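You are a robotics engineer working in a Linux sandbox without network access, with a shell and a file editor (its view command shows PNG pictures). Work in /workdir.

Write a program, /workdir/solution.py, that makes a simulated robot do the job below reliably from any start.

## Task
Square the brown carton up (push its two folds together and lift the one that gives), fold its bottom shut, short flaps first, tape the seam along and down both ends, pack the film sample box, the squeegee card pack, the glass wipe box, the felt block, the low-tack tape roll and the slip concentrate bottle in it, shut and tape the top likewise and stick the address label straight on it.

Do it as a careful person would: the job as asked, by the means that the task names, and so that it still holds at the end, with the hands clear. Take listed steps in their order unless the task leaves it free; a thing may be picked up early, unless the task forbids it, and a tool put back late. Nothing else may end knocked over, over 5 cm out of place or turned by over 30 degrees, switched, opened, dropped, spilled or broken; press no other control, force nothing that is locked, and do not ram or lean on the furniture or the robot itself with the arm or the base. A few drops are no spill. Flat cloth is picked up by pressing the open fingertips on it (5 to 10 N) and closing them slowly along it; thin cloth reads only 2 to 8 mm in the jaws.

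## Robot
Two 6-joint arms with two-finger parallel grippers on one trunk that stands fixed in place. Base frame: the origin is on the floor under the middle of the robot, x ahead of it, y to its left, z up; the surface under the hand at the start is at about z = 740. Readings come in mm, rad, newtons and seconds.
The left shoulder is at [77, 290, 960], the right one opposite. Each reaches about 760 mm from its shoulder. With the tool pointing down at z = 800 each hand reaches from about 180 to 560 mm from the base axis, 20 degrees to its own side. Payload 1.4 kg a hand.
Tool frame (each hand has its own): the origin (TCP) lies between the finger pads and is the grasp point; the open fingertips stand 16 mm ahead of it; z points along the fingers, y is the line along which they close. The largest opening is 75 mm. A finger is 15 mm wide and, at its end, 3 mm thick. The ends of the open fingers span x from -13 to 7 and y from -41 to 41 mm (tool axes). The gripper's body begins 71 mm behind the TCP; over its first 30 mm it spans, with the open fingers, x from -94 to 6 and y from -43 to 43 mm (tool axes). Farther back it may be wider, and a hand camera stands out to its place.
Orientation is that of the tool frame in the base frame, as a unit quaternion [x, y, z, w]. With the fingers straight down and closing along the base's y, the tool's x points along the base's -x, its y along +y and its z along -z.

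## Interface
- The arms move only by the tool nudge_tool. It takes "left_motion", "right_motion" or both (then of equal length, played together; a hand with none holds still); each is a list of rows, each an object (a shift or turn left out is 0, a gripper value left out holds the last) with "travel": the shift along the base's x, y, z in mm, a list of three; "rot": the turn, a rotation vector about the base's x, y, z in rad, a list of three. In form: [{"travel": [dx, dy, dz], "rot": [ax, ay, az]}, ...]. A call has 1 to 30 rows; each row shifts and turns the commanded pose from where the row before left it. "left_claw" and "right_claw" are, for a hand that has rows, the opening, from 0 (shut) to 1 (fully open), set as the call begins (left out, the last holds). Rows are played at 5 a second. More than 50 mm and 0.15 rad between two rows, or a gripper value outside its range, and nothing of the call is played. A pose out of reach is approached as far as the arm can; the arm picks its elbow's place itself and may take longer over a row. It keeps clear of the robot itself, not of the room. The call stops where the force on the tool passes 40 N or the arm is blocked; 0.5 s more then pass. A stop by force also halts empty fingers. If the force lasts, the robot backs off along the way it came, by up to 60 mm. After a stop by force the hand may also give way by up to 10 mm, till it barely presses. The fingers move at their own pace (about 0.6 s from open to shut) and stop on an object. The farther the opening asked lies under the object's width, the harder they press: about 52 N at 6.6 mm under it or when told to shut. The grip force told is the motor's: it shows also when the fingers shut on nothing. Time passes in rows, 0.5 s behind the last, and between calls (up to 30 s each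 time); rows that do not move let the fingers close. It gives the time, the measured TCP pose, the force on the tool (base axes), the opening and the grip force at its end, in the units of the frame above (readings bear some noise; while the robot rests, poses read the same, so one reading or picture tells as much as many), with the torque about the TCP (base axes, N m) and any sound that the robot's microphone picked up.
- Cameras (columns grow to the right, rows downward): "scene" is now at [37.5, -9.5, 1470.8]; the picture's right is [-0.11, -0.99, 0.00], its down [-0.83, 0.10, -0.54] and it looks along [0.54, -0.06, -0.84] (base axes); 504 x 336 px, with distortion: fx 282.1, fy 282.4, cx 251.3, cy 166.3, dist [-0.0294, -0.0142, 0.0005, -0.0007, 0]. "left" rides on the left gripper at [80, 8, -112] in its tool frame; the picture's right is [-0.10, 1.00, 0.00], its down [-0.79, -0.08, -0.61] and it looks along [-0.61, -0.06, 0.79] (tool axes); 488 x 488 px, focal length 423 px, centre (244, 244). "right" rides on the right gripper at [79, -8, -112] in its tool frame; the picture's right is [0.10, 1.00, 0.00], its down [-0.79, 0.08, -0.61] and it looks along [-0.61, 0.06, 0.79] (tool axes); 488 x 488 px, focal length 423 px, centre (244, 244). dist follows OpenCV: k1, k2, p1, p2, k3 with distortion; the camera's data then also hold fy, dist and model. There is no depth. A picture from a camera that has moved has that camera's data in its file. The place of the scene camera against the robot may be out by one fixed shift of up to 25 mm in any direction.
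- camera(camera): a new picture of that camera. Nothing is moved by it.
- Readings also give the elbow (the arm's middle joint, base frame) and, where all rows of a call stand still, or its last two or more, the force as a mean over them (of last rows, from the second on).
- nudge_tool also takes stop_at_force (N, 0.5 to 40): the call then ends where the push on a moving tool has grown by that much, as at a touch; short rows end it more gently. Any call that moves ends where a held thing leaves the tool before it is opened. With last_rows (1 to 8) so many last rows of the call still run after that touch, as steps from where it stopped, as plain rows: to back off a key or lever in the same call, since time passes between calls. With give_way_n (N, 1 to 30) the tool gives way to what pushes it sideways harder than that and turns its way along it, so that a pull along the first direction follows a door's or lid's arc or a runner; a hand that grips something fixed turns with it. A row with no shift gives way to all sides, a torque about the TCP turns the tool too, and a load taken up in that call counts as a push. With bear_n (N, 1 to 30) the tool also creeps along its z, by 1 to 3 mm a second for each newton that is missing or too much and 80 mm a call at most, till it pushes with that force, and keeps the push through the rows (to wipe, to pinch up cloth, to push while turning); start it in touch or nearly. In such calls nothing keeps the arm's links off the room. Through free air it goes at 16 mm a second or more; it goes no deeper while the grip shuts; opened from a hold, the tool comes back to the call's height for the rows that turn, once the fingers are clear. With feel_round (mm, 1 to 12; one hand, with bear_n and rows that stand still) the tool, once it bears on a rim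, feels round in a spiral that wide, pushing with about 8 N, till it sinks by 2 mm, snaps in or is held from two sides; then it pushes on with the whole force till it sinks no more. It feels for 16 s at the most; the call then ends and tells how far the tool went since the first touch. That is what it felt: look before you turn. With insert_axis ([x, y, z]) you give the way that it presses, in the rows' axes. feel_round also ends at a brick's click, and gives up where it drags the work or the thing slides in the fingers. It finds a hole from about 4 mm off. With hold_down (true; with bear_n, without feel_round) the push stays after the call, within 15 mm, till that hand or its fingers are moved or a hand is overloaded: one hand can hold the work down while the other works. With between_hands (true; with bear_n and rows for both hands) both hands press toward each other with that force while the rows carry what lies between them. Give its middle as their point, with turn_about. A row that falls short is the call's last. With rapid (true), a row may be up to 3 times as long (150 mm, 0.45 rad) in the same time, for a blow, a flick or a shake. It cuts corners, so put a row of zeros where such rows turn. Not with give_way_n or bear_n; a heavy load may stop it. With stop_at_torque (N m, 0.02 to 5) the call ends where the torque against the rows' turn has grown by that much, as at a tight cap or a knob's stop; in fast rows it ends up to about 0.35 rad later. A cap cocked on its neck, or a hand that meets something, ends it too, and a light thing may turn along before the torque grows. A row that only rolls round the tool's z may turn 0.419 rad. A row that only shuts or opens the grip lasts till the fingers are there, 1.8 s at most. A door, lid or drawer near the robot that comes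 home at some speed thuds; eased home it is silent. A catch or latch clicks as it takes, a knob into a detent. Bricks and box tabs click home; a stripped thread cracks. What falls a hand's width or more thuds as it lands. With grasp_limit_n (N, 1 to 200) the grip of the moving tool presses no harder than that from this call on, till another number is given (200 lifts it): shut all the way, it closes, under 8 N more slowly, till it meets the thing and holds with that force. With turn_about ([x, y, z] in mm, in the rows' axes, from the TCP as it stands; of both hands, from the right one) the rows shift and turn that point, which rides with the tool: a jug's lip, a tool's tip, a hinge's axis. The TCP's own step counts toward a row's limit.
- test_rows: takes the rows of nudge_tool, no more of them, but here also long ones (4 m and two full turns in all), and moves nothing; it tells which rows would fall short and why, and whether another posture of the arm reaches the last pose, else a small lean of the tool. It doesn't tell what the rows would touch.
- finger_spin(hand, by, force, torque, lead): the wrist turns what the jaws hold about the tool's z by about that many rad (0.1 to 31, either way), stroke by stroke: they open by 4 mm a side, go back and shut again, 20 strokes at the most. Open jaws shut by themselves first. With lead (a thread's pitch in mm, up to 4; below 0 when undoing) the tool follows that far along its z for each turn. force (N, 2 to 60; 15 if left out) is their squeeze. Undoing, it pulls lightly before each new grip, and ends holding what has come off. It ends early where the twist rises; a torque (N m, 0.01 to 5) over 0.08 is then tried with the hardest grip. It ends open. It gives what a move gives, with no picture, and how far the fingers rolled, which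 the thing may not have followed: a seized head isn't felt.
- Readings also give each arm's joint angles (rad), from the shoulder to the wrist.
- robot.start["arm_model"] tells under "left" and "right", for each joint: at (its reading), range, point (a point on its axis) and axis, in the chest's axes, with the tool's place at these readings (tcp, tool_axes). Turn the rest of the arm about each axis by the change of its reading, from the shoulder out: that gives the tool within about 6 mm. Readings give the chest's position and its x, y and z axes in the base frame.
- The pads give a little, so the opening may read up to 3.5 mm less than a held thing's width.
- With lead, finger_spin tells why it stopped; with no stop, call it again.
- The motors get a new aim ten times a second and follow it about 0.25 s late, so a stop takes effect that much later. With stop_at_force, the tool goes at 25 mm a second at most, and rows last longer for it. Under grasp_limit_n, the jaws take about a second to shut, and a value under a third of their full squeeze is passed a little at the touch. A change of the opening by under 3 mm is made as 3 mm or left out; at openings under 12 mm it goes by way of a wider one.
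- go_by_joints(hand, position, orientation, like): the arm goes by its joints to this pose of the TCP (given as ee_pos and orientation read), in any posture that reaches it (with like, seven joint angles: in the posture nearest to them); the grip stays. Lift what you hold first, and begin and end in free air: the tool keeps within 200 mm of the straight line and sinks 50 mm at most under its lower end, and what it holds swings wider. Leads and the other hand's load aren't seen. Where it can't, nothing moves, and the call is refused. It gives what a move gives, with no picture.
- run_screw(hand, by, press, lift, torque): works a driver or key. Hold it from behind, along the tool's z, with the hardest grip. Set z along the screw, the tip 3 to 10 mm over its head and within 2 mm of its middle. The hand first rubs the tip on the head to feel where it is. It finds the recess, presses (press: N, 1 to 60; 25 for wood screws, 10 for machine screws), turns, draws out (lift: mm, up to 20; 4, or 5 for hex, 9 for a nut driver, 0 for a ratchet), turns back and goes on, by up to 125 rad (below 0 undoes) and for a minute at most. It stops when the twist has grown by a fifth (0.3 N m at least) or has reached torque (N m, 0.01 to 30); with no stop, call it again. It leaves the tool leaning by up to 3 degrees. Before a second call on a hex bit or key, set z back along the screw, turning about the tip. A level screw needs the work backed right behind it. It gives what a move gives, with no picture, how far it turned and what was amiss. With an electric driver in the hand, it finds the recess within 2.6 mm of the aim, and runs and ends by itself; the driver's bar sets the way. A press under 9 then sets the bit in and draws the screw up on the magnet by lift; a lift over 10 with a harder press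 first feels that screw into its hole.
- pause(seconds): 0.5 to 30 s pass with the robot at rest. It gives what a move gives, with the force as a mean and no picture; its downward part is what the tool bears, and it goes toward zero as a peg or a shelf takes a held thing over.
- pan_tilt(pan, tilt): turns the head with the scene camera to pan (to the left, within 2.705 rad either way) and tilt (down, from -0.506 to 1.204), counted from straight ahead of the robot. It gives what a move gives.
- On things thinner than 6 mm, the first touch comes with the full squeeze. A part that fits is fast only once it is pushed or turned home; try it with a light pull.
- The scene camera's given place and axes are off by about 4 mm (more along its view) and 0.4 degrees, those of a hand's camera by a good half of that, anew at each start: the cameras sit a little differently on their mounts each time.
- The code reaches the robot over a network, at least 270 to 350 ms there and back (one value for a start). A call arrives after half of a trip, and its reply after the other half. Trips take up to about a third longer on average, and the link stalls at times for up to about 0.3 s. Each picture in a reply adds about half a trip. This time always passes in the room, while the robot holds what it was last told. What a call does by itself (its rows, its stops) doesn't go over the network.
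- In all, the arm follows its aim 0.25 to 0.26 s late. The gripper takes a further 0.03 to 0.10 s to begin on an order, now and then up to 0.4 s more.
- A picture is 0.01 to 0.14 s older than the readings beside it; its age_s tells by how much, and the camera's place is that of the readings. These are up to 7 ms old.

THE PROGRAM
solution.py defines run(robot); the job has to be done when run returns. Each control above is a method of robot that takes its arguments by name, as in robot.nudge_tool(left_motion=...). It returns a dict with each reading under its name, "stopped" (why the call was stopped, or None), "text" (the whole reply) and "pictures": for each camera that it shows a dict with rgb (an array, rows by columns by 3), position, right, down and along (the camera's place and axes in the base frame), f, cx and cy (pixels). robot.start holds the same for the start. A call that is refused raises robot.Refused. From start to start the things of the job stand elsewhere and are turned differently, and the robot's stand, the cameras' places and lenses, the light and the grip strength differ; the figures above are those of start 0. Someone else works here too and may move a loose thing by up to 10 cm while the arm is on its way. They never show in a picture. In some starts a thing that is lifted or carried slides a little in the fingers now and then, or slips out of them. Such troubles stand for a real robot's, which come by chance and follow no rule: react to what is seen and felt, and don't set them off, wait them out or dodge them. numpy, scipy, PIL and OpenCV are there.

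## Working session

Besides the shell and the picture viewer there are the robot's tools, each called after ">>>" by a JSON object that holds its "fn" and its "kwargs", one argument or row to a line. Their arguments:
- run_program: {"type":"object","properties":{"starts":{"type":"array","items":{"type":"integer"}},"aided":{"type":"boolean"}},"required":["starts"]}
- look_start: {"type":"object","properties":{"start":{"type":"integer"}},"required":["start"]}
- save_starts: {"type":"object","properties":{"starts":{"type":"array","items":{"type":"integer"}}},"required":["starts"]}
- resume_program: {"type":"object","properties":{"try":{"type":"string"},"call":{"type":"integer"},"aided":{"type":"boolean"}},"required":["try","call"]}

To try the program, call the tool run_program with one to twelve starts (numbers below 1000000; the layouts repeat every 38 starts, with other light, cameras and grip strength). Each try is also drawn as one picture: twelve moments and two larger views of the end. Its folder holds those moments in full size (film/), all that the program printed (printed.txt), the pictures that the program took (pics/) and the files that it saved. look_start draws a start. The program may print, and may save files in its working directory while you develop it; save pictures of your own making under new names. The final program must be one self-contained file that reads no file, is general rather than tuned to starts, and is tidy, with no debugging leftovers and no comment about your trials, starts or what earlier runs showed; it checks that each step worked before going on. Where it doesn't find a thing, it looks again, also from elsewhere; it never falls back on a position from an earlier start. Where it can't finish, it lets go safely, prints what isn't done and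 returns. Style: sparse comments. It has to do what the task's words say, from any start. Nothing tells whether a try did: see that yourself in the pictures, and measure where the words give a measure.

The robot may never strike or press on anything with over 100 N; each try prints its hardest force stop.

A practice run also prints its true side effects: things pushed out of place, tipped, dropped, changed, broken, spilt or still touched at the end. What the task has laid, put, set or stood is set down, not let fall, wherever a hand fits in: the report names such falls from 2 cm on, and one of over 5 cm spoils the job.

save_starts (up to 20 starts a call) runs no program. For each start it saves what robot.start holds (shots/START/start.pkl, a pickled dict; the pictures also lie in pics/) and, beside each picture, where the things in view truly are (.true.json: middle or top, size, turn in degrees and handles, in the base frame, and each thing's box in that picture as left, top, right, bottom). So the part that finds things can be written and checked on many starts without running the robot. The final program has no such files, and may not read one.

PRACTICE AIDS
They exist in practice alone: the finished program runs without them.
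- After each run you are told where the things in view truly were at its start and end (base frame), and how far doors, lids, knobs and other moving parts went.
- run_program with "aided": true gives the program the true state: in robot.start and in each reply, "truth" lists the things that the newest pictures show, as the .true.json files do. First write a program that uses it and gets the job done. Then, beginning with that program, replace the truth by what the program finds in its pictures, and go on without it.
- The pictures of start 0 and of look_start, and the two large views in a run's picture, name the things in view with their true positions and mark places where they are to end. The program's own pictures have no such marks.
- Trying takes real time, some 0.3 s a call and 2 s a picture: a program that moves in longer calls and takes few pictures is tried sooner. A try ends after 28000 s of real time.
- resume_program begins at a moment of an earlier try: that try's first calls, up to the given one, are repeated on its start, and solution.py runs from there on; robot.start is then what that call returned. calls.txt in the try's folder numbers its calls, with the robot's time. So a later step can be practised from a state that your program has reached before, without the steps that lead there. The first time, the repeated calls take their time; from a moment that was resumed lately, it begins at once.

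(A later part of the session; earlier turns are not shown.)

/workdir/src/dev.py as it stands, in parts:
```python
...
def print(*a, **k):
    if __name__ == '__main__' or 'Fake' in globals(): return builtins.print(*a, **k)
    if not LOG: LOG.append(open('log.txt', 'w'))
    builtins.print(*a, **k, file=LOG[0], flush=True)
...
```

```bash
cd /workdir && for s in 48 49 50 51 52 53; do echo == $s; grep -E -B3 "^fold and tape" runs/075_start$s/log.txt | sed -E 's/ +/ /g' | cut -c1-110 | grep -v '^--' ; grep -E "tape shown" runs/075_start$s/log.txt | tr '\n' ';' | sed -E 's/ +/ /g'; echo; done
```

```text
== 48
CK side 1328s call +635 cpu 120
 INHAND [1329.8] red tape [ 56. -19. -11.] -> [ 52. -18. -11.] w21.8
 >> [1329.8] right hand out of reach, approached as far as the arm can: row 3 (row 3: the arm would meet the o
fold and tape the top: the roller has left its track
 roll (-125.5, -30) [-121. -2. -32.] F [-5. -2. 1.] box 434,-78,792 yaw-42
 INHAND [1439.8] red tape [ 32. -18. -8.] -> [ 36. -17. -9.] w21.8
 miss [45. 9. 3.]
fold and tape the top: the roller has left its track
 roll (125.5, -10) [110. -2. -7.] F [ 2. -3. -1.] box 436,-80,792 yaw-42
 >> [1579.6] heard: rip
 miss [-23. -8. 32.]
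fold and tape the top: the roller has left its track
 tape shown v58 True 1.0 65; tape shown v113 True 1.0 37; tape shown v122 True 1.0 39; tape shown v129 True 1.0 55; tape shown v134 True 1.0 79;
== 49
 tape shown v57 True 1.0 63; tape shown v112 True 1.0 79;
== 50
 roll (125.5, -10) [126. -0. -9.] F [ 5. -1. 1.] box 422,-75,866 yaw-44
 >> [629.1] heard: rip, snap
 roll (125.5, -33) [125. -5. -27.] F [ 6. -0. 3.] box 422,-75,866 yaw-44
fold and tape the bottom: the tape has not taken
 roll (-125.5, -9) [-124. 4. -12.] F [-5. 3. -2.] box 402,-64,792 yaw-39
 INHAND [1411.4] red tape [ 49. -17. -9.] -> [ 49. -15. -6.] w21.8
 roll (-125.5, -9) [-123. 1. -11.] F [ 0. 1. -1.] box 402,-64,792 yaw-39
fold and tape the top: the tape has not taken
 roll (-125.5, -30) [-128. 0. -31.] F [-6. 1. -1.] box 406,-60,792 yaw-43
 roll (-125.5, -9) [-125. 2. -9.] F [-5. 1. -1.] box 406,-60,792 yaw-43
 roll (-125.5, -9) [-125. 2. -10.] F [-0. 1. -1.] box 406,-60,792 yaw-43
fold and tape the top: the tape has not taken
 roll (-125.5, -30) [-126. 0. -32.] F [-5. -1. -2.] box 410,-63,800 yaw-47
 roll (-125.5, -9) [-125. 0. -9.] F [-4. -1. -1.] box 410,-63,800 yaw-47
 roll (-125.5, -9) [-128. -1. -7.] F [-0. -0. -1.] box 410,-63,800 yaw-47
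fold and tape the top: the tape has not taken
 tape shown v58 True 1.0 47; tape shown v63 True 1.0 65; tape shown v122 True 0.0 41; tape shown v130 True 0.0 37; tape shown v138 True 0.0 39; tape shown v144 True 1.0 79;
== 51
 INHAND [1384.1] red tape [ 50. -19. -12.] -> [ 51. -20. -9.] w21.8
survey v112 1396s 0.04 0.01 -71 at 540,-68,794 y-38 sh89 | err [ 257 -563 2] r[ 0 0 -42] sh0 Ft90/90 Bt90/90 L
 tape shown v112 False 0.0 5
fold and tape the top: the tape does not lie along the whole seam and down the end
 tape shown v58 True 1.0 67; tape shown v112 False 0.0 5; tape shown v118 True 0.45121951219512196 5; tape shown v125 True 1.0 79;
== 52
 >> [625.5] heard: rip
 >> [626.9] heard: snap
 roll (125.5, -33) [123. -4. -27.] F [ 5. -2. 0.] box 421,-97,866 yaw-43
fold and tape the bottom: the tape has not taken
 >> [772.6] heard: rip
 >> [774.0] heard: snap
 roll (125.5, -33) [123. -1. -27.] F [6. 1. 1.] box 422,-98,866 yaw-42
fold and tape the bottom: the tape has not taken
 tape shown v58 True 1.0 45; tape shown v65 True 1.0 45; tape shown v70 True 1.0 65; tape shown v122 True 1.0 79;
== 53
 roll (-125.5, -30) [-125. 0. -32.] F [-6. -1. -2.] box 416,-90,866 yaw-46
 roll (-125.5, -9) [-125. 2. -9.] F [-5. 0. -3.] box 416,-90,866 yaw-46
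 roll (-125.5, -9) [-126. 0. -9.] F [-1. 0. -2.] box 416,-90,866 yaw-46
fold and tape the bottom: the tape has not taken
 roll (-45, 12) [-43. -1. 13.] F [-1. -1. 7.] box 410,-85,792 yaw-47
 >> [1414.2] heard: snap
 roll (8, 12) [ 6. -2. 14.] F [-1. -2. 8.] box 410,-85,792 yaw-47
fold and tape the top: the tape has not taken
 tape shown v58 True 0.0 5; tape shown v64 True 1.0 65; tape shown v121 True 0.0 35; tape shown v127 True 1.0 79;
```

```bash
cd /workdir && cat src/bot.py
```

```text
# ---------------------------------------------------------------- motion

class Trouble(Exception):
    pass


TIP = vec(0, 0, 16)
STIFFNESS = vec(80, 80, 80, 10, 10, 10)
LAG = np.radians([0.25, 0.6, 0.55, 0.35, 0.5, 0.4])
PLAY = np.radians([0.16, 0.04, 0.02, 0.04, 0.04, 0.05])
FLEX = np.radians([0.0, -0.05, -0.03, -0.66, -0.95, -0.1])
# An arm's errors: joint zeros, extra flex of four joints, the shift and turn of its foot, and those of its camera.
SKEW_USUAL = np.r_[np.radians([0, 0.3, -0.15]), np.zeros(9), -1.7, 0, rad(-0.88), np.zeros(7)]
SKEW_SPREAD = np.r_[np.radians([0.4, 0.4, 0.35, 2.6, 1.3, 2.4, 0.015, 0.04, 0.15, 0.2]),
                    8, 2.5, 2, np.radians([0.2, 0.35, 0.25]), 1.6, 1.3, 4.5, np.radians([0.15, 0.1, 0.15])]


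def small(x):
    return pose(x[:3], Rotation.from_rotvec(x[3:6]).as_matrix())


def twist(T):
    return np.r_[T[:3, 3], rotvec(T)]


def joint_axes(side, q):
    s = SIGN[side]
    shoulder, elbow, wrist, palm, T = arm_points(side, q)
    t = vec(s * math.sin(q[0]), math.cos(q[0]), 0)
    axes = np.array([-s * EZ, t, t, t, s * unit(np.cross(palm - wrist, t)), -s * T[:3, 2]])
    return np.array([vec(60, s * 300, 960), shoulder, elbow, wrist, palm, palm]), axes, T


def torques(side, q, point, force):
    """Joint torques (N m) made by a force at a point."""
    origins, axes, _ = joint_axes(side, q)
    return (np.cross(point - origins, force) * axes).sum(1) / 1000


def own_weight(side, q):
    shoulder, elbow, wrist, palm, T = arm_points(side, q)
    origins, axes, _ = joint_axes(side, q)
    total = np.zeros(6)
    for count, mass, point in ((2, 1.2, (shoulder + elbow) / 2), (3, 1.0, (elbow + wrist) / 2), (4, 0.45, wrist),
                               (5, 0.4, palm), (6, 0.7, apply(T, (-38, 0, -95)))):
        total[:count] += (np.cross(point - origins, -9.81e-3 * mass * EZ) * axes).sum(1)[:count]
    return total


class Arm:
    """One arm: what it was told, and how its true pose differs from its readings."""

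    def __init__(self, side, reading):
        self.side = side
        self.skew = SKEW_USUAL
        self.sent = reading
        self.way = np.zeros(6)
        self.trim = np.zeros(6)
        self.load = (0.0, np.zeros(3))
        self.press, self.contact = np.zeros(3), TIP
        self.opening, self.holds, self.taken = 75.0, np.zeros((0, 4)), None
        self.aim = self.true(reading)

    def grasp(self, weight, centre, holds, opening):
        """Note a thing as held, with the pose and opening at which it can be set down again."""
        self.load, self.holds, self.taken = (weight, centre), holds, (self.aim, opening)

    def release(self):
        self.load, self.holds, self.taken = (0.0, np.zeros(3)), np.zeros((0, 4)), None

    def balls(self, Q, opening=None, skip=()):
        hand = hand_balls(self.side, self.opening if opening is None else opening, 'fingers' not in skip)
        return arm_balls(self.side, Q, hand if 'load' in skip else np.r_[hand, self.holds])

    def carried(self, q):
        """Joint torques from the thing in the hand and from the push that is asked for."""
        weight, centre = self.load
        if not weight and not self.press.any():
            return np.zeros(6)
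        T = arm_points(self.side, q)[4]
        return torques(self.side, q, apply(T, centre), -weight * EZ) + torques(self.side, q, apply(T, self.contact), -self.press)

    def bent(self, q, skew, way):
        flex = FLEX + np.r_[0, skew[6:10], 0]
        return skew[:6] - flex * (own_weight(self.side, q) + self.carried(q)) - PLAY * way

    def mount(self, skew):
        foot = pose((60, SIGN[self.side] * 300, 960))
        return foot @ small(skew[10:16]) @ inv(foot)

    def true(self, reading, skew=None, way=None):
        skew, way = self.skew if skew is None else skew, self.way if way is None else way
        q = solve_arm(self.side, reading)[0]
        bent = arm_points(self.side, q + self.bent(q, skew, way))[4]
        return self.mount(skew) @ bent @ inv(arm_points(self.side, q)[4]) @ reading

    def joints(self, T):
        """Motor angles that bring the tool truly to T, and their distance from the limits."""
        q, margin = solve_arm(self.side, inv(self.mount(self.skew)) @ T)
        reach = min(q[2] - FORE_BEND - 0.15, margin if q[2] <= FORE_BEND + 1e-6 else 9)
        q = q - self.bent(q, self.skew, self.way)
        return q, float(min((q - LOW).min(), (HIGH - q).min(), reach))

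    def reached(self, q):
        return self.true(arm_points(self.side, q)[4])

    def order(self, T, press):
        """The pose to command next, with friction and load allowed for."""
        step = self.joints(T)[0] - self.joints(self.aim)[0]
        self.way = np.clip(self.way + step / rad(0.15), -1, 1)
        self.trim = self.trim * np.exp(-abs(step) / 0.12)
        self.aim, self.press = T, press
        q = self.joints(T)[0]
        lead = np.clip(self.carried(q) / STIFFNESS, -0.43, 0.43)
        if press.any():
            lead *= min(1, 112 / (1 + norm(arm_points(self.side, q - lead)[4][:3, 3] - arm_points(self.side, q)[4][:3, 3])))
        q = q + LAG * self.way + self.trim - lead
        self.sent = arm_points(self.side, np.clip(q, LOW + 0.012, HIGH - 0.012))[4]
        return self.sent


class Bot:
    """Both arms, moved in true base coordinates."""

    def __init__(self, robot):
        self.robot = robot
        self.last = robot.start
        self.arm = {h: Arm(h, self.reading(h)) for h in SIDES}
        self.solids, self.shroud = {}, []
        self.heard = ''

    def reading(self, h):
        return pose(self.last[h + '_ee_pos'], Rotation.from_quat(self.last[h + '_orientation']).as_matrix())

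    def at(self, h):
        return self.arm[h].true(self.reading(h))

    def aim(self, h):
        return self.arm[h].aim

    def width(self, h):
        return self.last[h + '_width']

    def error(self, h):
        return self.at(h)[:3, 3] - self.aim(h)[:3, 3]

    def push(self, h):
        """The outer force on the tool, from how far the joints stand off their aims."""
        arm = self.arm[h]
        q = solve_arm(h, self.reading(h))[0]
        off = (q - solve_arm(h, arm.sent)[0] + LAG * arm.way) * STIFFNESS - arm.carried(q)
        point = apply(self.at(h), arm.contact)
        J = np.column_stack([torques(h, q, point, e) for e in np.eye(3)])
        noise = LAG * STIFFNESS
        return np.linalg.lstsq(J / noise[:, None], off / noise, rcond=None)[0] - arm.press

    def move(self, left=None, right=None, speed=180.0, spin=0.6, claw=None, rest=0, press=None, least=1, **options):
        """Play lists of poses, both hands in step; returns why it stopped early, or None."""
        paths = {h: [p] if isinstance(p, np.ndarray) else list(p) for h, p in zip(SIDES, (left, right)) if p is not None}
        for h in [*(claw or {}), *(press or {})]:
            paths.setdefault(h, [self.aim(h)])
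        tracks = {h: [self.aim(h)] for h in paths}
        for k in range(max(len(p) for p in paths.values())):
            ends = {h: (tracks[h][-1], p[min(k, len(p) - 1)]) for h, p in paths.items()}
            n = max(max(norm(b[:3, 3] - a[:3, 3]) / speed, norm(rotvec(b @ inv(a))) / spin) for a, b in ends.values())
            n = max(1, math.ceil(5 * n - 1e-6), least)
            for h, (a, b) in ends.items():
                tracks[h] += [blend(a, b, (i + 1) / n) for i in range(n)]
        for h, t in tracks.items():
            t += [t[-1]] * rest
            worst = min((self.arm[h].joints(T) for T in t), key=lambda a: a[1])
            if worst[1] < -0.01: print('  !! margin', h, round(worst[1], 2), [round(float(a), 2) for a in worst[0]]) #DEV
        count = len(next(iter(tracks.values()))) - 1
        chunk = math.ceil(count / math.ceil(count / 26))
        rise = np.minimum(np.arange(count + 1) / (count - rest), 1)[:, None]
        for h in tracks:
            now = self.arm[h].press
            tracks[h] = list(zip(tracks[h], now + rise * (np.asarray((press or {}).get(h, now)) - now)))
        for i in range(0, count, chunk):
            stop = self.play({h: t[i:i + chunk + 1] for h, t in tracks.items()}, claw or {}, options)
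            if stop:
                return stop
        return None

    def play(self, tracks, claw, options):
        orders = {h: [self.arm[h].sent] + [self.arm[h].order(*step) for step in t[1:]] for h, t in tracks.items()}
        options = {'grasp_limit_n': 200, **options} if claw else options
        while len(next(iter(orders.values()))) > 1:
            fine = {h: o[:1] for h, o in orders.items()}
            for k in range(len(next(iter(orders.values()))) - 1):
                n = max(max(norm(o[k + 1][:3, 3] - o[k][:3, 3]) / 49.5, norm(rotvec(o[k + 1] @ inv(o[k]))) / 0.149) for o in orders.values())
                n = max(1, math.ceil(n))
                for h, o in orders.items():
                    fine[h] += [blend(o[k], o[k + 1], (i + 1) / n) for i in range(n)]
            call = {h + '_motion': [{'travel': (B[:3, 3] - A[:3, 3]).tolist(), 'rot': rotvec(B @ inv(A)).tolist()}
                                    for A, B in zip(o[:30], o[1:31])] for h, o in fine.items()}
            call.update({h + '_claw': float(np.clip(w / 75.0, 0, 1)) for h, w in claw.items()})
            try:
                self.last = self.robot.nudge_tool(**call, **options)
            except self.robot.Refused as why:
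                self.pause(0.5)
                self.last = {**self.last, 'stopped': 'refused: %s' % why}
            for h, w in claw.items():
                self.arm[h].opening = max(w, min(self.width(h), self.arm[h].opening))
            self.heard += ' '.join(re.findall(r'heard: ([^\n]*)', self.last['text']))
            self.log(tracks) #DEV
            stop = self.last['stopped'] or ('out of reach' if 'out of reach' in self.last['text'] else None)
            if not stop and any(norm(self.push(h)) > 18 + norm(self.last[h + '_contact_force']) for h in SIDES):
                stop = 'the push gave way'
            if not stop:
                orders = {h: o[30:] for h, o in fine.items()}
            elif 'left the tool' in stop:
                lost = [h for h in tracks if self.arm[h].taken and OTHER[h] + ' hand' not in stop]
                if lost:
                    self.arm[lost[0]].release()
                    for h in tracks:
                        self.resync(h)
                    raise Trouble('a thing slipped out of the %s hand' % lost[0])
                row = int(re.search(r'row (\d+)', stop)[1])
                orders = {h: [self.reading(h)] + o[min(row, len(o) - 1):] for h, o in fine.items()}
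            else:
                for h in SIDES if re.search('blocked|gave way', stop) else tracks:
                    self.resync(h)
                return stop
        return None

    def pause(self, seconds):
        self.last = self.robot.pause(seconds=seconds)

    def resync(self, h):
        arm = self.arm[h]
        arm.sent, arm.way, arm.trim, arm.press = self.reading(h), np.zeros(6), np.zeros(6), np.zeros(3)
        arm.aim = self.at(h)

    def rebase(self, h):
        """In free air: if the hand is not where it was sent, take its orders to have been those that led to where it is."""
        arm = self.arm[h]
        if norm(self.error(h)) > 6:
            print('   rebase', h, self.error(h)) #DEV
            arm.aim, arm.trim = self.at(h), np.zeros(6)
            arm.order(arm.aim, np.zeros(3))

    def settle(self, *hands, within=1.5, tries=3):
        """In free air: trim the orders till the hands are where they were sent."""
        for _ in range(tries):
            off = [h for h in hands if norm(self.error(h)) > within]
            if not off:
                break
            for h in off:
                arm = self.arm[h]
                arm.trim = np.clip(arm.trim + 0.8 * (arm.joints(arm.aim)[0] - solve_arm(h, self.reading(h))[0]), -0.15, 0.15)
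            self.move(**{h: self.aim(h) for h in off})

    def posture(self, h, T=None):
        return solve_arm(h, self.aim(h) if T is None else T)[0]

    def gaps(self, h, Q, skip=(), other=None, opening=None, instead=None):
        """Least distance of an arm from the room and from the other arm, for each posture."""
        mine = centres, radii = self.arm[h].balls(Q, opening, skip)
        solids = [s for name, group in {**self.solids, **(instead or {})}.items() if name not in skip for s in group]
        gap = (distances(centres, solids) - radii).min(1)
        gap = np.minimum(gap, (distances(centres[:, 2:], BODY) - radii[2:]).min(1) - 5)
        gap = np.minimum(gap, ball_gaps((centres[:, :2], radii[:2]), (centres[:, 9:], radii[9:])))
        if 'table' not in skip:
            gap = np.minimum(gap, (centres[..., 2] - radii).min(1) - TABLE)
        if 'arm' not in skip:
            gap = np.minimum(gap, ball_gaps(mine, self.arm[OTHER[h]].balls(self.posture(OTHER[h]) if other is None else other)) - 5)
        return gap

    def merit(self, h, poses, enough=25.0, **how):
        """How well an arm can take these poses, in mm of clearance; negative where it cannot."""
        solved = [self.arm[h].joints(T) for T in poses]
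        slack = min(m for _, m in solved) - 0.03
        if slack < 0:
            return 100 * slack - 100
        return min(float(self.gaps(h, np.array([self.posture(h, T) for T in poses]), **how).min()), 200 * slack, enough)

    def reachable(self, h, T):
        """The pose drawn towards the arm's foot as far as is needed to reach it."""
        poses = [shifted(T, k * unit(foot(h) - T[:3, 3]) * (1, 1, 0)) for k in range(0, 140, 10)]
        return next((U for U in poses if self.arm[h].joints(U)[1] > 0.03), T)

    def travel(self, left=None, right=None, claw=None, speed=240.0):
        """Go to poses through free air, round whatever is known to stand in the way."""
        goals = {h: T for h, T in zip(SIDES, (left, right)) if T is not None}
        claw = claw or {}
        ends = {h: (self.posture(h), self.posture(h, T)) for h, T in goals.items()}

        def test(h, other, clear):
            opening = max(self.arm[h].opening, claw.get(h, 0))

            def room(Q):
                centres, radii = self.arm[h].balls(Q, opening)
                return np.array([self.gaps(h, Q, other=other, opening=opening), (distances(centres, self.shroud) - radii).min(1) + 15])
            (a, b), need = ends[h], room(np.array(ends[h])).T[..., None] - 1
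            limit = min(0.12, *[(np.minimum(q - LOW, HIGH - q)).min() - 1e-3 for q in ends[h]])

            def free(Q):
                least = np.minimum(*[k + 0.2 * np.linalg.norm((Q - q) * REACH, axis=1) for k, q in zip(need, (a, b))])
                inside = (np.minimum(Q - LOW, HIGH - Q).min(1) > limit) & (Q[:, 2] > min(0.5, a[2], b[2]) - 1e-3)
                return inside & (room(Q) > np.minimum(clear, least)).all(0)
            return free
        for clear, order in itertools.product((28, 10, 0), itertools.permutations(goals)):
            ways, other = {}, None
            for h in order:
                blocked = self.gaps(h, ends[h][1], skip=[*self.solids, 'table'], other=other)[0] < -3
                ways[h] = None if blocked else find_way(*ends[h], test(h, other, clear))
                other = ends[h][1]
            if all(ways.values()):
                break
        else:
            raise Trouble('no free way for the %s arm' % ' and '.join(goals))
        paths = {h: self.rows_along(h, ways[h], goals[h], speed) for h in order}
        moves = [{h: path} for h, path in paths.items()]
        if len(paths) == 2:
            n = max(map(len, paths.values()))
            both = {h: p + p[-1:] * (n - len(p)) for h, p in paths.items()}
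            gaps = ball_gaps(*[self.arm[h].balls(np.array([self.posture(h, T) for T in p])) for h, p in both.items()])
            if gaps.min() > min(50.0, gaps[0] - 1, gaps[-1] - 1):
                moves = [both]
        for move in moves:
            stop = self.move(**move, claw={h: w for h, w in claw.items() if h in move}, speed=245, spin=0.745)
            if stop:
                raise Trouble('an arm was stopped on its way: ' + stop)

    def rows_along(self, h, way, goal, speed):
        """Poses a row apart along a joint-space path, easing off at its corners."""
        poses = []
        for a, b in zip(way, way[1:]):
            Ts = [arm_points(h, q)[4] for q in np.linspace(a, b, 9)]
            n = 8 * max(max(norm(B[:3, 3] - A[:3, 3]), 300 * norm(rotvec(B @ inv(A)))) for A, B in zip(Ts, Ts[1:])) / (0.17 * speed)
            steps = np.linspace(0, 1, math.ceil(n + 1e-6) + 1)[1:]
            poses += [arm_points(h, a + (b - a) * t)[4] for t in steps]
        return poses[:-1] + [goal]
```

```bash
cd /workdir && W=130 tools/lg 75_50 'CK gun top' 'roll \\(-103' | grep -v -E "stock|poster" | head -120
```

```text
CK gun top 1375s call +662
 INHAND [1384.1] red tape [ 53. -16. -6.] -> [ 48. -15. -6.] w21.8
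survey v117 1384s 0.91 0.99 49 at 416,-71,794 y-35 sh89 Ft38/38 Bt50/52 Lt89/86 Rt85/89
 >> [1393.5] stopped in row 6 (left hand): the force on the tool passed its limit at 40 N (the readings are from after the stop); 
 seam held 1394s box 410,-74,792 yaw-39 sh89 Bb90 Bt83 Ft35 Lt89 | r e-6,-2,-15 F-2,0,-2 stopped in row 6 (left hand): the force o
survey v118 1394s 0.87 0.98 46 at 424,-72,794 y-39 sh89 Ft90/35 Bt90/83 Lt90/89 Rt90/?
 gun held v119 w 21.8
CK held 1394s call +673
 roll (-125.5, -51.0) [-129. -1. -52.] F [-0. 1. -1.] box 411,-72,792 yaw-40
 INHAND [1403.7] red tape [ 48. -15. -6.] -> [ 49. -17. -9.] w21.8
 roll (-125.5, -51.0) [-120. 3. -52.] F [-4. 1. -4.] box 405,-68,792 yaw-39
 miss [ 7. 6. -9.]
 roll (-125.5, -30) [-119. 3. -30.] F [-5. 2. -2.] box 403,-65,792 yaw-39
 miss [ 2. 5. -10.]
 roll (-125.5, -9) [-124. 4. -12.] F [-5. 3. -2.] box 402,-64,792 yaw-39
 INHAND [1411.4] red tape [ 49. -17. -9.] -> [ 49. -15. -6.] w21.8
 roll (-125.5, -9) [-123. 1. -11.] F [ 0. 1. -1.] box 402,-64,792 yaw-39
fold and tape the top: the tape has not taken
CK trouble 1413s call +686
 INHAND [1422.7] red tape [ 49. -15. -6.] -> [ 53. -16. -7.] w21.8
 rebase left [ -8.1 5.3 -10. ]
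 rebase right [ 0.5 -5.6 -15.1]
survey v121 1438s 0.89 0.93 76 at 415,-64,794 y-38 sh89 Ft90/? Bt90/51 Lt90/? Rt90/?
survey v122 1438s 0.89 0.93 75 at 415,-64,794 y-38 sh89 Ft90/? Bt90/51 Lt90/? Rt90/?
 tape shown v122 True 0.0 41
survey v123 1438s 0.93 0.93 102 at 416,-64,794 y-38 sh89 Ft35/? Bt48/51 Lt90/? Rt90/?
CK shut top 1438s call +699
 confirm v124 0.87 0.91 [ 435. -544. 769.]
 gun gripped w21.8 1452s nobox | 
CK gun top 1454s call +706
 INHAND [1463.8] red tape [ 51. -17. -7.] -> [ 48. -15. -5.] w21.8
survey v125 1464s 0.91 0.99 50 at 415,-63,794 y-38 sh89 Ft35/35 Bt48/51 Lt90/86 Rt90/89
 seam held 1471s box 406,-60,792 yaw-43 sh89 Bb90 Bt90 Ft35 Lt90 | l e-8,5,1 F-3,2,20 r e-2,1,4 F0,0,-1 
survey v126 1471s 0.91 0.99 48 at 419,-59,794 y-43 sh89 Ft90/35 Bt90/90 Lt90/90 Rt90/?
 gun held v127 w 21.8
CK held 1471s call +715
 roll (-125.5, -51.0) [-129. -1. -51.] F [-1. 0. -1.] box 406,-60,792 yaw-43
 INHAND [1480.2] red tape [ 48. -15. -5.] -> [ 48. -16. -9.] w21.8
 roll (-125.5, -51.0) [-127. -0. -49.] F [-5. -0. -1.] box 406,-60,792 yaw-43
 roll (-125.5, -30) [-128. 0. -31.] F [-6. 1. -1.] box 406,-60,792 yaw-43
 roll (-125.5, -9) [-125. 2. -9.] F [-5. 1. -1.] box 406,-60,792 yaw-43
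 roll (-125.5, -9) [-125. 2. -10.] F [-0. 1. -1.] box 406,-60,792 yaw-43
fold and tape the top: the tape has not taken
CK trouble 1488s call +726
 INHAND [1498.7] red tape [ 48. -16. -9.] -> [ 53. -15. -2.] w21.8
survey v129 1514s 0.89 0.95 75 at 420,-60,794 y-42 sh89 Ft90/? Bt90/51 Lt90/? Rt90/?
survey v130 1514s 0.89 0.95 75 at 420,-60,794 y-42 sh89 Ft90/? Bt90/51 Lt90/? Rt90/?
 tape shown v130 True 0.0 37
survey v131 1514s 0.92 0.95 102 at 420,-60,794 y-42 sh89 Ft35/? Bt49/51 Lt90/? Rt90/?
CK shut top 1514s call +739
 confirm v132 0.89 0.93 [ 441. -552. 769.]
 gun gripped w21.8 1528s nobox | 
CK gun top 1530s call +746
 INHAND [1534.5] red tape [ 54. -17. -8.] -> [ 51. -15. -7.] w21.8
survey v133 1539s 0.90 0.99 51 at 419,-59,794 y-42 sh89 Ft35/35 Bt49/51 Lt90/86 Rt90/89
 seam held 1548s box 410,-63,800 yaw-47 z-0.08,-0.08,0.99 sh89 Bb90 Bt76 Ft37 Lt88 | l e-16,-6,9 F-6,3,24 r e-2,2,3 F0,0,-1 
survey v134 1548s 0.65 0.98 20 at 427,-62,794 y-45 sh89 | err [ 2 1 -6] r[-4 5 1] sh0 Ft90/37 Bt90/76 Lt90/88 Rt90/?
 gun held v135 w 21.8
CK held 1548s call +757
 INHAND [1552.0] red tape [ 51. -15. -7.] -> [ 48. -15. -6.] w21.8
 roll (-125.5, -51.0) [-127. 1. -51.] F [-0. 0. -1.] box 410,-63,800 yaw-47
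 >> [1555.2] heard: rip
 roll (-125.5, -51.0) [-127. -1. -49.] F [-5. -1. -1.] box 410,-63,800 yaw-47
 roll (-125.5, -30) [-126. 0. -32.] F [-5. -1. -2.] box 410,-63,800 yaw-47
 roll (-125.5, -9) [-125. 0. -9.] F [-4. -1. -1.] box 410,-63,800 yaw-47
 roll (-125.5, -9) [-128. -1. -7.] F [-0. -0. -1.] box 410,-63,800 yaw-47
fold and tape the top: the tape has not taken
CK trouble 1562s call +765
 INHAND [1572.0] red tape [ 48. -15. -6.] -> [ 52. -16. -8.] w21.8
 >> [1572.0] heard: snap
survey v137 1587s 0.89 0.94 78 at 424,-66,794 y-44 sh89 Ft90/? Bt90/53 Lt90/? Rt90/?
survey v138 1587s 0.89 0.95 78 at 424,-66,794 y-44 sh89 Ft90/? Bt90/53 Lt90/? Rt90/?
 tape shown v138 True 0.0 39
survey v139 1587s 0.93 0.94 104 at 425,-66,794 y-43 sh89 Ft36/? Bt50/53 Lt90/? Rt90/?
CK shut top 1587s call +778
 confirm v140 0.88 0.93 [ 440. -553. 769.]
 gun gripped w21.8 1601s nobox | l e3,2,3 F0,0,2 
CK gun top 1603s call +785
 INHAND [1607.5] red tape [ 54. -16. -8.] -> [ 53. -15. -4.] w21.8
survey v141 1612s 0.90 0.99 54 at 424,-65,794 y-44 sh89 Ft36/37 Bt50/53 Lt90/86 Rt90/89
 INHAND [1615.3] red tape [ 53. -15. -4.] -> [ 50. -15. -3.] w21.8
 seam held 1619s box 412,-66,792 yaw-45 sh89 Bb89 Bt90 Ft90 Lt90 | l e-3,7,3 F-2,3,21 r e-2,1,5 F-1,-1,-1 
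survey v142 1619s 0.92 0.99 50 at 426,-66,794 y-44 sh89 Ft90/90 Bt90/90 Lt90/90 Rt90/?
 gun held v143 w 21.8
CK held 1619s call +794
 roll (-125.5, -51.0) [-128. -1. -51.] F [-1. 1. 0.] box 412,-66,792 yaw-45
 INHAND [1626.8] red tape [ 50. -15. -3.] -> [ 51. -17. -7.] w21.8
 >> [1626.8] heard: rip
 roll (-125.5, -51.0) [-126. -2. -48.] F [-5. -0. -1.] box 412,-66,792 yaw-45
 >> [1628.7] heard: rip
 roll (-125.5, -30) [-125. -1. -32.] F [-5. -1. -1.] box 412,-66,792 yaw-45
 >> [1631.1] heard: rip
 roll (-125.5, -9) [-127. 2. -8.] F [-5. 1. -1.] box 412,-66,792 yaw-45
 roll (-125.5, -9) [-128. 2. -8.] F [-1. 2. -0.] box 412,-66,792 yaw-45
 INHAND [1637.7] red tape [ 51. -17. -7.] -> [ 50. -15. -4.] w21.8
 roll (-103, 15) [-103. 3. 13.] F [-0. 1. -1.] box 412,-66,792 yaw-45
```

```bash
cd /workdir && W=130 tools/lg 75_53 'CK gun bottom' 'CK trouble' | grep -v -E "stock|poster" | head -40;  W=130 tools/lg 75_53 'CK gun top' 'CK trouble' | grep -v -E "stock|poster" | head -40
```

```text
CK gun bottom 527s call +234
 INHAND [531.4] red tape [ 50. -18. -9.] -> [ 52. -16. -3.] w21.6
survey v53 536s 0.91 0.99 65 at 413,-90,866 y-46 sh89 Fb50/51 Bb46/47 Lb90/87 Rb95/97
 seam held 546s box 416,-90,866 yaw-46 sh89 Bb90 Fb90 Lb90 Rb97 | l e-6,4,4 F-3,2,20 r e0,-3,-6 F0,0,-1 
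survey v54 546s 0.91 0.99 58 at 411,-89,866 y-45 sh90 Fb90/90 Bb90/90 Lb90/90 Rb90/97
 gun held v55 w 21.6
CK held 546s call +245
 roll (-125.5, -51.0) [-125. 1. -51.] F [-0. 0. -2.] box 416,-90,866 yaw-46
 roll (-125.5, -51.0) [-126. -1. -49.] F [-6. -1. -2.] box 416,-90,866 yaw-46
 roll (-125.5, -30) [-125. 0. -32.] F [-6. -1. -2.] box 416,-90,866 yaw-46
 roll (-125.5, -9) [-125. 2. -9.] F [-5. 0. -3.] box 416,-90,866 yaw-46
 roll (-125.5, -9) [-126. 0. -9.] F [-1. 0. -2.] box 416,-90,866 yaw-46
fold and tape the bottom: the tape has not taken
CK trouble 563s call +255
CK gun top 1363s call +645
 INHAND [1367.7] red tape [ 52. -18. -7.] -> [ 55. -17. -2.] w21.6
survey v116 1372s 0.91 0.99 54 at 405,-83,794 y-46 sh89 Ft47/47 Bt50/52 Lt90/87 Rt88/89
 seam held 1380s box 410,-85,792 yaw-47 sh90 Fb90 Bt90 Ft90 Lt90 | l e-2,5,3 F-2,3,19 
survey v117 1380s 0.93 0.99 53 at 404,-84,794 y-46 sh89 Ft90/90 Bt90/90 Lt90/90 Rt90/?
 gun held v118 w 21.6
CK held 1380s call +655
 roll (-125.5, -51.0) [-127. 1. -52.] F [-1. 0. -1.] box 410,-85,792 yaw-47
 roll (-125.5, -51.0) [-127. -1. -50.] F [-6. -1. -2.] box 410,-85,792 yaw-47
 roll (-125.5, -30) [-127. 0. -32.] F [-6. -1. -3.] box 410,-85,792 yaw-47
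 >> [1394.9] heard: rip
 roll (-125.5, -9) [-125. 3. -8.] F [-5. 0. -3.] box 410,-85,792 yaw-47
 roll (-125.5, -9) [-124. 2. -10.] F [-0. -1. -3.] box 410,-85,792 yaw-47
 roll (-103, 15) [-103. -0. 17.] F [-0. 0. -1.] box 410,-85,792 yaw-47
 roll (-102, 12) [-101. 3. 12.] F [-0. -0. 3.] box 410,-85,792 yaw-47
 roll (-85, 12) [-85. 0. 12.] F [-1. -0. 6.] box 410,-85,792 yaw-47
 roll (-45, 12) [-43. -1. 13.] F [-1. -1. 7.] box 410,-85,792 yaw-47
 >> [1414.2] heard: snap
 roll (8, 12) [ 6. -2. 14.] F [-1. -2. 8.] box 410,-85,792 yaw-47
fold and tape the top: the tape has not taken
CK trouble 1414s call +673
```

```bash
cd /workdir && cat src/dev.py | sed -n 1,226p
```

```text
import time, json, sys, pickle
np.set_printoptions(precision=1, suppress=True, linewidth=200)
T0 = time.time()
QUIET = [False]
def _log(self, hands):
    L = self.last
    for h in hands:
        if QUIET[0]: break
        T = self.at(h); a = self.aim(h)
        print('  [%.1f] %s p%s e%s r%s F%s w%.1f' % (L['time_s'], h[0], T[:3, 3].round(0).astype(int), (T[:3, 3] - a[:3, 3]).round(1), np.degrees(rotvec(T @ inv(a))).round(0).astype(int), self.push(h), L[h + '_width']))
    extra = [l for l in L['text'].split('\n') if not any(l.startswith(k) for k in ('time_s', 'left_', 'right_', 'chest', 'head pan', 'left joints', 'right joints'))]
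    extra = [l for l in extra if l and not l.startswith('stops so far')]
    if VERBOSE[0] > 1: print('RAW', ' '.join('%s lead %s F%s' % (h[0], (self.arm[h].sent[:3, 3] - self.reading(h)[:3, 3]).round(), L[h + '_contact_force']) for h in SIDES))
    for h, arm in self.arm.items():
        T = things(L); arm.__dict__.setdefault('rel', None)
        if not arm.taken or not len(arm.holds): arm.rel = None; continue
        c = [(norm(vec(*x['centre']) - self.at(h)[:3, 3]), n) for n, x in T.items() if 'centre' in x and (n == 'red tape gun' if h == 'right' else n in [g.name for g in all_goods()])]
        if c and min(c)[0] < 110:
            x = T[min(c)[1]]; p = apply(inv(self.at(h)), apply(GAUGE[0], x['centre']))
            if arm.rel is not None and norm(p - arm.rel) > 3.5: print('   INHAND [%.1f]' % L['time_s'], min(c)[1][:8], arm.rel.round(), '->', p.round(), 'w%.1f' % self.width(h))
            if arm.rel is None or norm(p - arm.rel) > 3.5: arm.rel = p
    if L['stopped'] or extra: print('   >> [%.1f]' % L['time_s'], ' / '.join(extra)[:300])
Bot.log = _log
GAUGE = [np.eye(4)]
def things(r):
    t = r.get('truth') or []
    t = t['things'] if isinstance(t, dict) else t
    return {x['name']: x for x in t}
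def snap(b, cam='scene', note='', show='carton'):
    r = b.robot.camera(camera=cam)
    T = things(r); o = []
    for n, x in T.items():
        if any(k in n for k in show.split(',')) and 'inside' not in n:
            n = n.replace('brown carton ', '').replace(' flap', '').replace('bottom', 'B').replace('top', 'T')
            if 'now' in x: o.append('%s %d' % (n, x['now']) + (' c%s' % [int(a) for a in x['centre']] if 'wall' in n else ''))
            else: o.append('%s %s y%d t%d' % (n, [int(a) for a in x['centre']], x['yaw'], x['tilt']))
    print('SNAP', cam, note, 'wall %.0f' % (time.time() - T0), '; '.join(o))
    return r
NCALL = [0]
class Counted:
    def __init__(s, r): s.r = r; s.start = r.start; s.Refused = r.Refused
    def __getattr__(s, n):
        f = getattr(s.r, n)
        def g(**k):
            NCALL[0] += 1
            return f(**k)
        return g
def devbot(robot, start=None):
    import os
    robot = Counted(robot)
    b = Bot(robot); S = robot.start
    if robot.start['time_s'] > 0:
        import glob
        c = []
        for f in glob.glob('/workdir/ck/%s_*.pkl' % start):
            t, x = map(float, os.path.basename(f)[:-4].split('_')[1:3])
            if -0.3 < S['time_s'] - t < 1.6 and abs(x - S['left_ee_pos'][0]) < 1.5: c.append((-os.path.getmtime(f), f))
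        key = min(c)[1][9:]
        b.arm, b.memo = pickle.load(open('/workdir/' + key, 'rb'))
        b.arm = {h: Arm.__new__(Arm) for h in SIDES} if False else {h: _arm(d) for h, d in b.arm.items()}
    else:
        b.memo = {}
        S = pickle.load(open('/workdir/v/skew.pkl', 'rb'))
        for h in SIDES:
            b.arm[h].skew = S[str(start), h]; b.resync(h)
    b.start = start; b.solids = b.memo.setdefault('solids', {})
    return b
def _arm(d):
    a = Arm.__new__(Arm); a.opening, a.holds = 0.0, np.zeros((0, 4)); a.__dict__.update(d); return a
def ck(b, note=''):
    L = b.last
    pickle.dump(({h: a.__dict__ for h, a in b.arm.items()}, b.memo), open('/workdir/ck/%s_%.1f_%.1f.pkl' % (b.start, L['time_s'], L['left_ee_pos'][0]), 'wb'))
    print('CK', note, L['time_s'], 'call +%d' % NCALL[0])
def tip(p, R): return pose(np.asarray(p, float) - R @ vec(0, 0, 16), R)
def live(b, keys='wall'):
    T = things(b.last); o = []
    for n, x in T.items():
        if any(k in n for k in keys.split(',')) and 'inside' not in n:
            n = n.replace('brown carton ', '').replace(' flap', '').replace('bottom', 'B').replace('top', 'T')
            if 'now' in x: o.append('%s %d' % (n, x['now']) + (' c%s' % [int(a) for a in x['centre']] if 'wall' in n else ''))
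            else: o.append('%s %s y%d t%d' % (n, [int(a) for a in x['centre']], x['yaw'], x['tilt']))
    return '; '.join(o)
def true_carton(r):
    T = things(r); i = T['brown carton inside']
    return i
CAM = {'left': pose((80, 8, -112), np.column_stack([unit([-0.10, 1, 0]), unit(np.cross([-0.61, -0.06, 0.79], [-0.10, 1, 0])), unit([-0.61, -0.06, 0.79])])),
       'right': pose((79, -8, -112), np.column_stack([unit([0.10, 1, 0]), unit(np.cross([-0.61, 0.06, 0.79], [0.10, 1, 0])), unit([-0.61, 0.06, 0.79])]))}
def look(h, target, d, dist, up):
    """tool pose so that the camera looks along d at target; 'up' = where picture top points"""
    d = unit(d); y = -unit(np.asarray(up, float) - d * np.dot(up, d)); C = pose(np.asarray(target, float) - d * dist, np.column_stack([np.cross(y, d), y, d]))
    U, _, V = np.linalg.svd(CAM[h][:3, :3])
    return C @ turned(np.eye(4), EX, rad(-6)) @ inv(pose(CAM[h][:3, 3], U @ V))
def save_view(b, h, name):
    r = b.robot.camera(camera=h); p = dict(r['pictures'][h]); v = View(p)
    if h in SIDES: P = b.at(h) @ inv(b.reading(h)) @ v.pose @ small(b.arm[h].skew[16:22])
    else: P = v.pose
    pickle.dump((p, P, {k: b.at(k) for k in SIDES}, things(r)), open(name + '.pkl', 'wb'))
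    return r
def gun_true(r):
    g = [x for n, x in things(r).items() if 'gun' in n]
    return pose(g[0]['centre'], rot(EZ, rad(g[0]['yaw']))) if g else None
def gunpose(B, s, z, lam):
    x = vec(-math.sin(lam), 0, -math.cos(lam)); y = vec(-math.cos(lam), 0, math.sin(lam)); R = np.column_stack([x, y, np.cross(x, y)])
    return B @ pose(vec(s, 0, z) - R @ vec(142, -50, 0), R)
def extra(b):
    return [l for l in b.last['text'].split('\n') if not any(l.startswith(k) for k in ('time_s', 'left_', 'right_', 'chest', 'head pan', 'left joints', 'right joints'))]
def box_true(r):
    """box frame: x to right wall, z to top, y to front wall; shear angle"""
    T = things(r); w = [x['now'] for n, x in T.items() if n.endswith(('left wall', 'right wall'))] + [180 - x['now'] for n, x in T.items() if n.endswith('back wall')]
    th = rad(np.mean(w)) if w else rad(88); c, s = 75 * math.cos(th), 75 * math.sin(th)
    M = dict(front=(-c, s + 1.75), back=(c, -s - 1.75), left=(-111.75, 0), right=(111.75, 0)); P = []; Q = []
    for n, x in T.items():
        k = n.split()[2:]
        if n == 'brown carton': P.append((*M['front'], 0)); Q.append(x['centre'])
        elif n == 'brown carton inside': P.append((-c, s - 74.2, -45)); Q.append(x['top'])
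        elif n.startswith('brown') and k[-1] == 'wall': P.append((*M[k[0]], 0)); Q.append(x['centre'])
        elif n.startswith('brown') and k[-1] == 'flap':
            P.append((*M[k[0]], (50.5 if k[0] in ('front', 'back') else 46.8) * (1 if k[1] == 'top' else -1))); Q.append(x['pivot'])
    if len(P) < 3: return None, th
    P, Q = np.array(P), np.array(Q); U, S, V = np.linalg.svd((Q - Q.mean(0)).T @ (P - P.mean(0)))
    if S[1] < 500: return None, th
    R = U @ np.diag([1, 1, np.linalg.det(U @ V)]) @ V
    return pose(Q.mean(0) - R @ P.mean(0), R), th
def boxline(b, r=None):
    r = r or b.last; B, th = box_true(r)
    f = ' '.join('%s%s%d' % (n.split()[2][0].upper(), n.split()[3][0], x['now']) for n, x in sorted(things(r).items(), key=lambda a: a[0].split()[::-1]) if n.endswith('flap') and abs(x['now']) >= 2)
    if B is None: return 'nobox ' + f
    return 'box %d,%d,%d yaw%.0f%s sh%.0f %s' % (*B[:3, 3], deg(math.atan2(B[1, 0], B[0, 0])), (' z%.2f,%.2f,%.2f' % tuple(B[:3, 2])) * int(abs(B[2, 2]) < 0.9995), deg(th), f)
def state(b, note=''):
    print(note, '%.0fs' % b.last['time_s'], boxline(b), '|', ' '.join('%s e%d,%d,%d F%d,%d,%d' % (h[0], *b.error(h).round(), *b.push(h).round()) for h in SIDES), b.last['stopped'] or '')
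def scene(b):
    r = b.robot.camera(camera='scene'); b.last = {**b.last, 'truth': r.get('truth')}; return r

def true_world(b, start=None):
    T = {}
    for c in ('scene', 'left', 'right'): T.update({x['name']: x for x in json.load(open('/workdir/shots/%d/pics/000_%s.true.json' % (b.start, c)))['things']})
    T.update(things(b.last))
    for n, x in T.items():
        if 'size' in x and 'centre' in x and not n.startswith('brown'):
            b.solids[n] = [(pose(x['centre'], rot(EZ, rad(x['yaw']))), vec(*x['size']) / 2)]
    if b.start == 15:
        b.solids['poster'] = [block(np.eye(4), (720, -180, 740), (950, 240, 1010))]
        b.solids.setdefault('label feeder', [block(pose((656, -285, 777)), (-85, -60, -37), (60, 60, 40))])
        b.solids.setdefault('red tape gun', [(pose((475, -390, 769)), vec(160, 70, 29))])
    see_box(b)
def see_box(b):
    B, th = box_true(b.last)
    if B is not None:
        T = things(b.last); A = b.memo.setdefault('flaps', {})
        A.update({tuple(n.split()[2:4]): rad(x['now']) for n, x in T.items() if n.endswith('flap')})
        c = Carton(B, th); c.flaps.update(A); b.solids['carton'] = c.solids()
    return B, th

VERBOSE = [0]
import builtins
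LOG = []
def print(*a, **k):
    if __name__ == '__main__' or 'Fake' in globals(): return builtins.print(*a, **k)
    if not LOG: LOG.append(open('log.txt', 'w'))
    builtins.print(*a, **k, file=LOG[0], flush=True)
class DevJob(Job):
    def __init__(s, robot):
        s.fake = type(robot).__name__ == 'Fake'; QUIET[0] = True
        robot = robot if s.fake else Counted(robot)
        Job.__init__(s, robot); s.gauge = np.eye(4); s.shots = 0; s.T = {}
        S = robot.start
        if s.fake: return robot.setup(s)
        if S['time_s'] > 0:
            import glob, os
            c = []
            for f in glob.glob('/workdir/runs/*/ck_*.pkl'):
                t, x, y = map(float, os.path.basename(f)[:-4].split('_')[1:4])
                if -0.5 < S['time_s'] - t < 15 and abs(x - S['left_joint angles'][0]) < 0.01 and abs(y - S['right_ee_pos'][0]) < 1.5: c.append((abs(S['time_s'] - t) // 2, -os.path.getmtime(f), f))
            print('resume', min(c)[2]); s.restore(min(c)[2])
    def restore(s, f):
        d = pickle.load(open(f, 'rb')); b = s.bot
        for h in SIDES: b.arm[h].__dict__.update(d['arm'][h])
        b.solids = d['solids']; s.__dict__.update(d['job']); s.box = Carton(None, 0); s.box.__dict__.update(d['box']); s.mind_carton(); GAUGE[0] = s.gauge
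        for g, e in zip(s.goods, d['goods']): g.pose = e['pose']; g.__dict__.update({k: v for k, v in e.items() if k not in g.__dict__})
    def ck(s, t=''):
        if s.fake: return print('CK', t, '%.0fs' % s.bot.last['time_s'], 'cpu %.0f' % time.process_time())
        b = s.bot; L = b.last
        d = dict(arm={h: a.__dict__ for h, a in b.arm.items()}, solids=b.solids, box=s.box.__dict__, goods=[g.__dict__ for g in s.goods], job={k: v for k, v in s.__dict__.items() if k not in ('bot', 'box', 'goods', 'fake', 'shots')})
        pickle.dump(d, open('ck_%.1f_%.3f_%.1f_%s.pkl' % (L['time_s'], L['left_joint angles'][0], L['right_ee_pos'][0], t.replace(' ', '-')), 'wb'))
        print('CK', t, '%.0fs' % L['time_s'], 'call +%d' % NCALL[0], 'cpu %.0f' % time.process_time())
    def saw(s, name, v):
        if s.fake: return
        s.shots += 1; s.T.update(things(s.bot.last))
        pickle.dump(dict(rgb=v.rgb.astype(np.uint8), open=np.packbits(v.open > 0), pose=v.pose, focal=v.focal, centre=v.centre, dist=v.dist, truth=things(s.bot.last), gauge=s.gauge, name=name,
                         box=s.box and dict(s.box.__dict__), taped=s.taped, at={h: s.bot.at(h) for h in SIDES}, w={h: s.bot.width(h) for h in SIDES}, gun=s.gun), open('v%03d.pkl' % s.shots, 'wb'))
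    def calibrated(s, S):
        c = s.T.get('brown carton'); print('cal', [round(e.left) for _, _, e in S], s.scene_error[:3], len(s.places))
        if c:
            t = level(*c['centre'][:2], rad(c['yaw'])) @ pose((75, 0, 0)); m = place_of(s.box.pose)
            s.gauge = pose(np.r_[m[:2] - t[:2, 3], 0]); GAUGE[0] = s.gauge; print('gauge', s.gauge[:2, 3], deg(wrap(m[2] - rad(c['yaw']))))
    def truebox(s):
        B, th = box_true(s.bot.last)
        return (None, th) if B is None else (s.gauge @ B, th)
    def surveyed(s, v, box, share, cov, sup):
        B, th = s.truebox(); o = 'survey v%d %.0fs %.2f %.2f %d at %d,%d,%d y%d sh%d' % (s.shots, s.bot.last['time_s'], share, cov, sup, *box.pose[:3, 3], deg(heading_of(box.pose[:3, 0])), deg(box.shear))
        T = things(s.bot.last); fl = {k: deg(a) for k, a in box.flaps.items()}
        if B is not None: o += ' | err %s r%s sh%.0f' % ((box.pose[:3, 3] - B[:3, 3]).round().astype(int), np.degrees(rotvec(box.pose @ inv(B))).round().astype(int), deg(box.shear - th))
        for k, a in fl.items():
            x = T.get('brown carton %s %s flap' % k)
            if k[1] not in s.taped and (abs(a) > 4 or x and abs(x['now']) > 4): o += ' %s%s%d/%s' % (k[0][0].upper(), k[1][0], a, '%d' % x['now'] if x else '?')
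        print(o)
    def confirmed(s, v, parts, share, cov): print('   confirm v%d %.2f %.2f' % (s.shots, share, cov), np.concatenate(corners_of(parts)).mean(0).round())
    def stocked(s, g, P, v):
        x = s.T.get(g.name)
        print('   stock v%d' % s.shots, g.name[:5], '%.2f' % v.score, 'MISSING' if P is None else P[:2, 3].round().astype(int), '' if P is None or not x else 'err %s %.0f' % ((P[:2, 3] - apply(s.gauge, x['centre'])[:2]).round(), 0 if g.is_round else deg(wrap(heading_of(P[:3, 0]) - rad(x['yaw']), math.pi))))
    def rep(s, S, t):
        if not s.fake: print('  roll', t, s.roller(S).round(0), 'F', (s.bot.push('right') @ S[:3, :3]).round(0), boxline(s.bot)[:22])
    def tipnote(s): s.note('tips')
    def shot(s, t, h='right'):
        if s.fake: return
        b = s.bot; s.look(h); print('   ' + t, 'v%d' % s.shots, 'w', b.width(h))
    def note(s, t):
        if not s.fake: state(s.bot, '   ' + t + ''.join(' %s%s' % (h[0], np.round(s.bot.last[h + '_contact_force']).astype(int)) for h in SIDES) * VERBOSE[0])
    def troubled(s, name, why, attempt):
        if s.fake: raise why
        if not isinstance(why, Trouble): import traceback; print(traceback.format_exc()[-900:])
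        builtins.print('TROUBLE %.0fs' % s.bot.last['time_s'], name, str(why)[:90]); s.ck('trouble')
        if attempt >= MAXTRY[0]: raise RuntimeError('too many')
MAXTRY = [3]
```

```bash
cd /workdir && cat > /tmp/a.py <<'E'
import pickle,glob,sys,re,numpy as np
np.set_printoptions(precision=1,suppress=True,linewidth=200)
d=pickle.load(open('runs/075_start53/v055.pkl','rb'))
print({k:v for k,v in d['truth'].items() if 'gun' in k})
E
python3 /tmp/a.py; python3 tools/pics.py 075_53 55 63 118 126 -w; grep -h "gun held" runs/075_start53/log.txt; grep -h "gun held" runs/075_start49/log.txt;  cat tools/pics.py; cat tools/vv.py | head -40
```

```text
{'red tape gun': {'name': 'red tape gun', 'centre': [598.0, -280.0, 990.0], 'size': [307.0, 125.0, 58.0], 'yaw': 115.0, 'tilt': 96, 'foot_top_z': [822.0, 1157.0], 'handles': [[601.0, -298.0, 1083.0]]}}
   gun held v55 w 21.6
   gun held v63 w 21.6
   gun held v118 w 21.6
   gun held v126 w 21.6
   gun held v56 w 21.8
   gun held v111 w 21.8
"""pics.py RUN n n .. : saved views side by side -> v/a.png (scene views cropped)"""
import pickle,cv2,numpy as np,glob,sys
a=[x for x in sys.argv[2:] if x[0]!='-']; S=int(__import__("os").environ.get("S",0)) or 400 if len(a)>2 else 480; ims=[]
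R=sorted(glob.glob("/workdir/runs/%s_start%s*"%(sys.argv[1].split("_")[0].zfill(3),(sys.argv[1].split("_")+[""])[1])))[0]
for n in a:
    d=pickle.load(open(R+'/v%03d.pkl'%int(n),'rb')); im=d['rgb']
    im=cv2.resize(im,(S,S),interpolation=cv2.INTER_AREA) if im.shape[0]>400 else cv2.resize(im[0:336,84:420] if '-w' in sys.argv else im[50:270,160:380],(S,S),interpolation=cv2.INTER_CUBIC)
    ims.append(cv2.putText(im.copy(),n,(4,18),0,0.6,(255,255,0),2))
k=3 if len(ims)>4 or len(ims)==3 else 2
ims+=[ims[0]*0]*(-len(ims)%k)
cv2.imwrite('/workdir/v/a.png',np.vstack([np.hstack(ims[i:i+k]) for i in range(0,len(ims),k)])[...,::-1])
"""vv.py RUN n n n [-t] [-m] : crops of saved views round the carton -> v/a.png (t: true box overlay, m: mask)"""
import sys,glob,os
exec(open('/workdir/tools/lib.py').read())
def loadv(run,n):
    d=pickle.load(open(glob.glob('/workdir/runs/%03d_*'%int(run))[0]+'/v%03d.pkl'%int(n),'rb')) if str(run).isdigit() else pickle.load(open('%s/v%03d.pkl'%(run,int(n)),'rb'))
    P=d['pose']; v=View(dict(rgb=d['rgb'],right=P[:3,0],along=P[:3,2],position=P[:3,3],f=d['focal'][0],fy=d['focal'][1],cx=d['centre'][0],cy=d['centre'][1],dist=d['dist']))
    v.open=np.unpackbits(d['open'])[:v.open.size].reshape(v.open.shape).astype(np.float32); v.d=d
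    v.box=None
    if d['box']: v.box=Carton(None,0); v.box.__dict__.update(d['box'])
    B,th=box_true({'truth':list(d['truth'].values())}); v.true=None
    if B is not None:
        v.true=Carton(d['gauge']@B,th); v.known=[]
        if v.box: v.true.flaps.update(v.box.flaps)
        for k in v.true.flaps:
            x=d['truth'].get('brown carton %s %s flap'%k)
            if x: v.true.flaps[k]=rad(x['now']); v.known.append(k)
    return v
def edges(parts):
    out=[]
    for p in parts:
        c=p.corners()
        out+=[(c[a],c[b]) for a,b,_,_ in p.edges()] if isinstance(p,Prism) else [tuple(c)]
    return out
def crop(v,centre,s,half=70,parts=(),mask=False,gamma=0.8):
    im=cv2.resize((255*(v.rgb/255)**gamma).astype(np.uint8),None,fx=s,fy=s,interpolation=cv2.INTER_CUBIC)
    if mask:
        m=cv2.resize(v.open,None,fx=s,fy=s,interpolation=cv2.INTER_NEAREST)<0.5; im[m]=(im[m]*0.6+(0,0,80)).astype(np.uint8)
    for p,col in parts: draw(v,edges(p),s,col,im)
    if centre is None: return im
    c=(v.project(centre)*s).astype(int); h=int(half*s); im=np.pad(im,((2*h,2*h),(2*h,2*h),(0,0)))
    return im[c[1]+h:c[1]+3*h,c[0]+h:c[0]+3*h]
if __name__=='__main__':
    a=[x for x in sys.argv[1:] if x[0]!='-']; ims=[]
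    for n in a[1:]:
        v=loadv(a[0],n); box=v.true or v.box; sc=v.d['name']=='scene'
        im=np.ascontiguousarray(crop(v,box.pose[:3,3]+30*EZ if sc and '-f' not in sys.argv else None,(3.5 if '-f' not in sys.argv else 1) if sc else 1,70,[(box.prisms(),(0,255,0))]*('-t' in sys.argv),'-m' in sys.argv)); cv2.putText(im,n,(3,14),0,0.5,(255,255,0)); ims.append(im)
    if os.path.exists('/workdir/v/a.png'): os.remove('/workdir/v/a.png')
    tile(ims,min(3,len(ims)),'/workdir/v/a.png')
```

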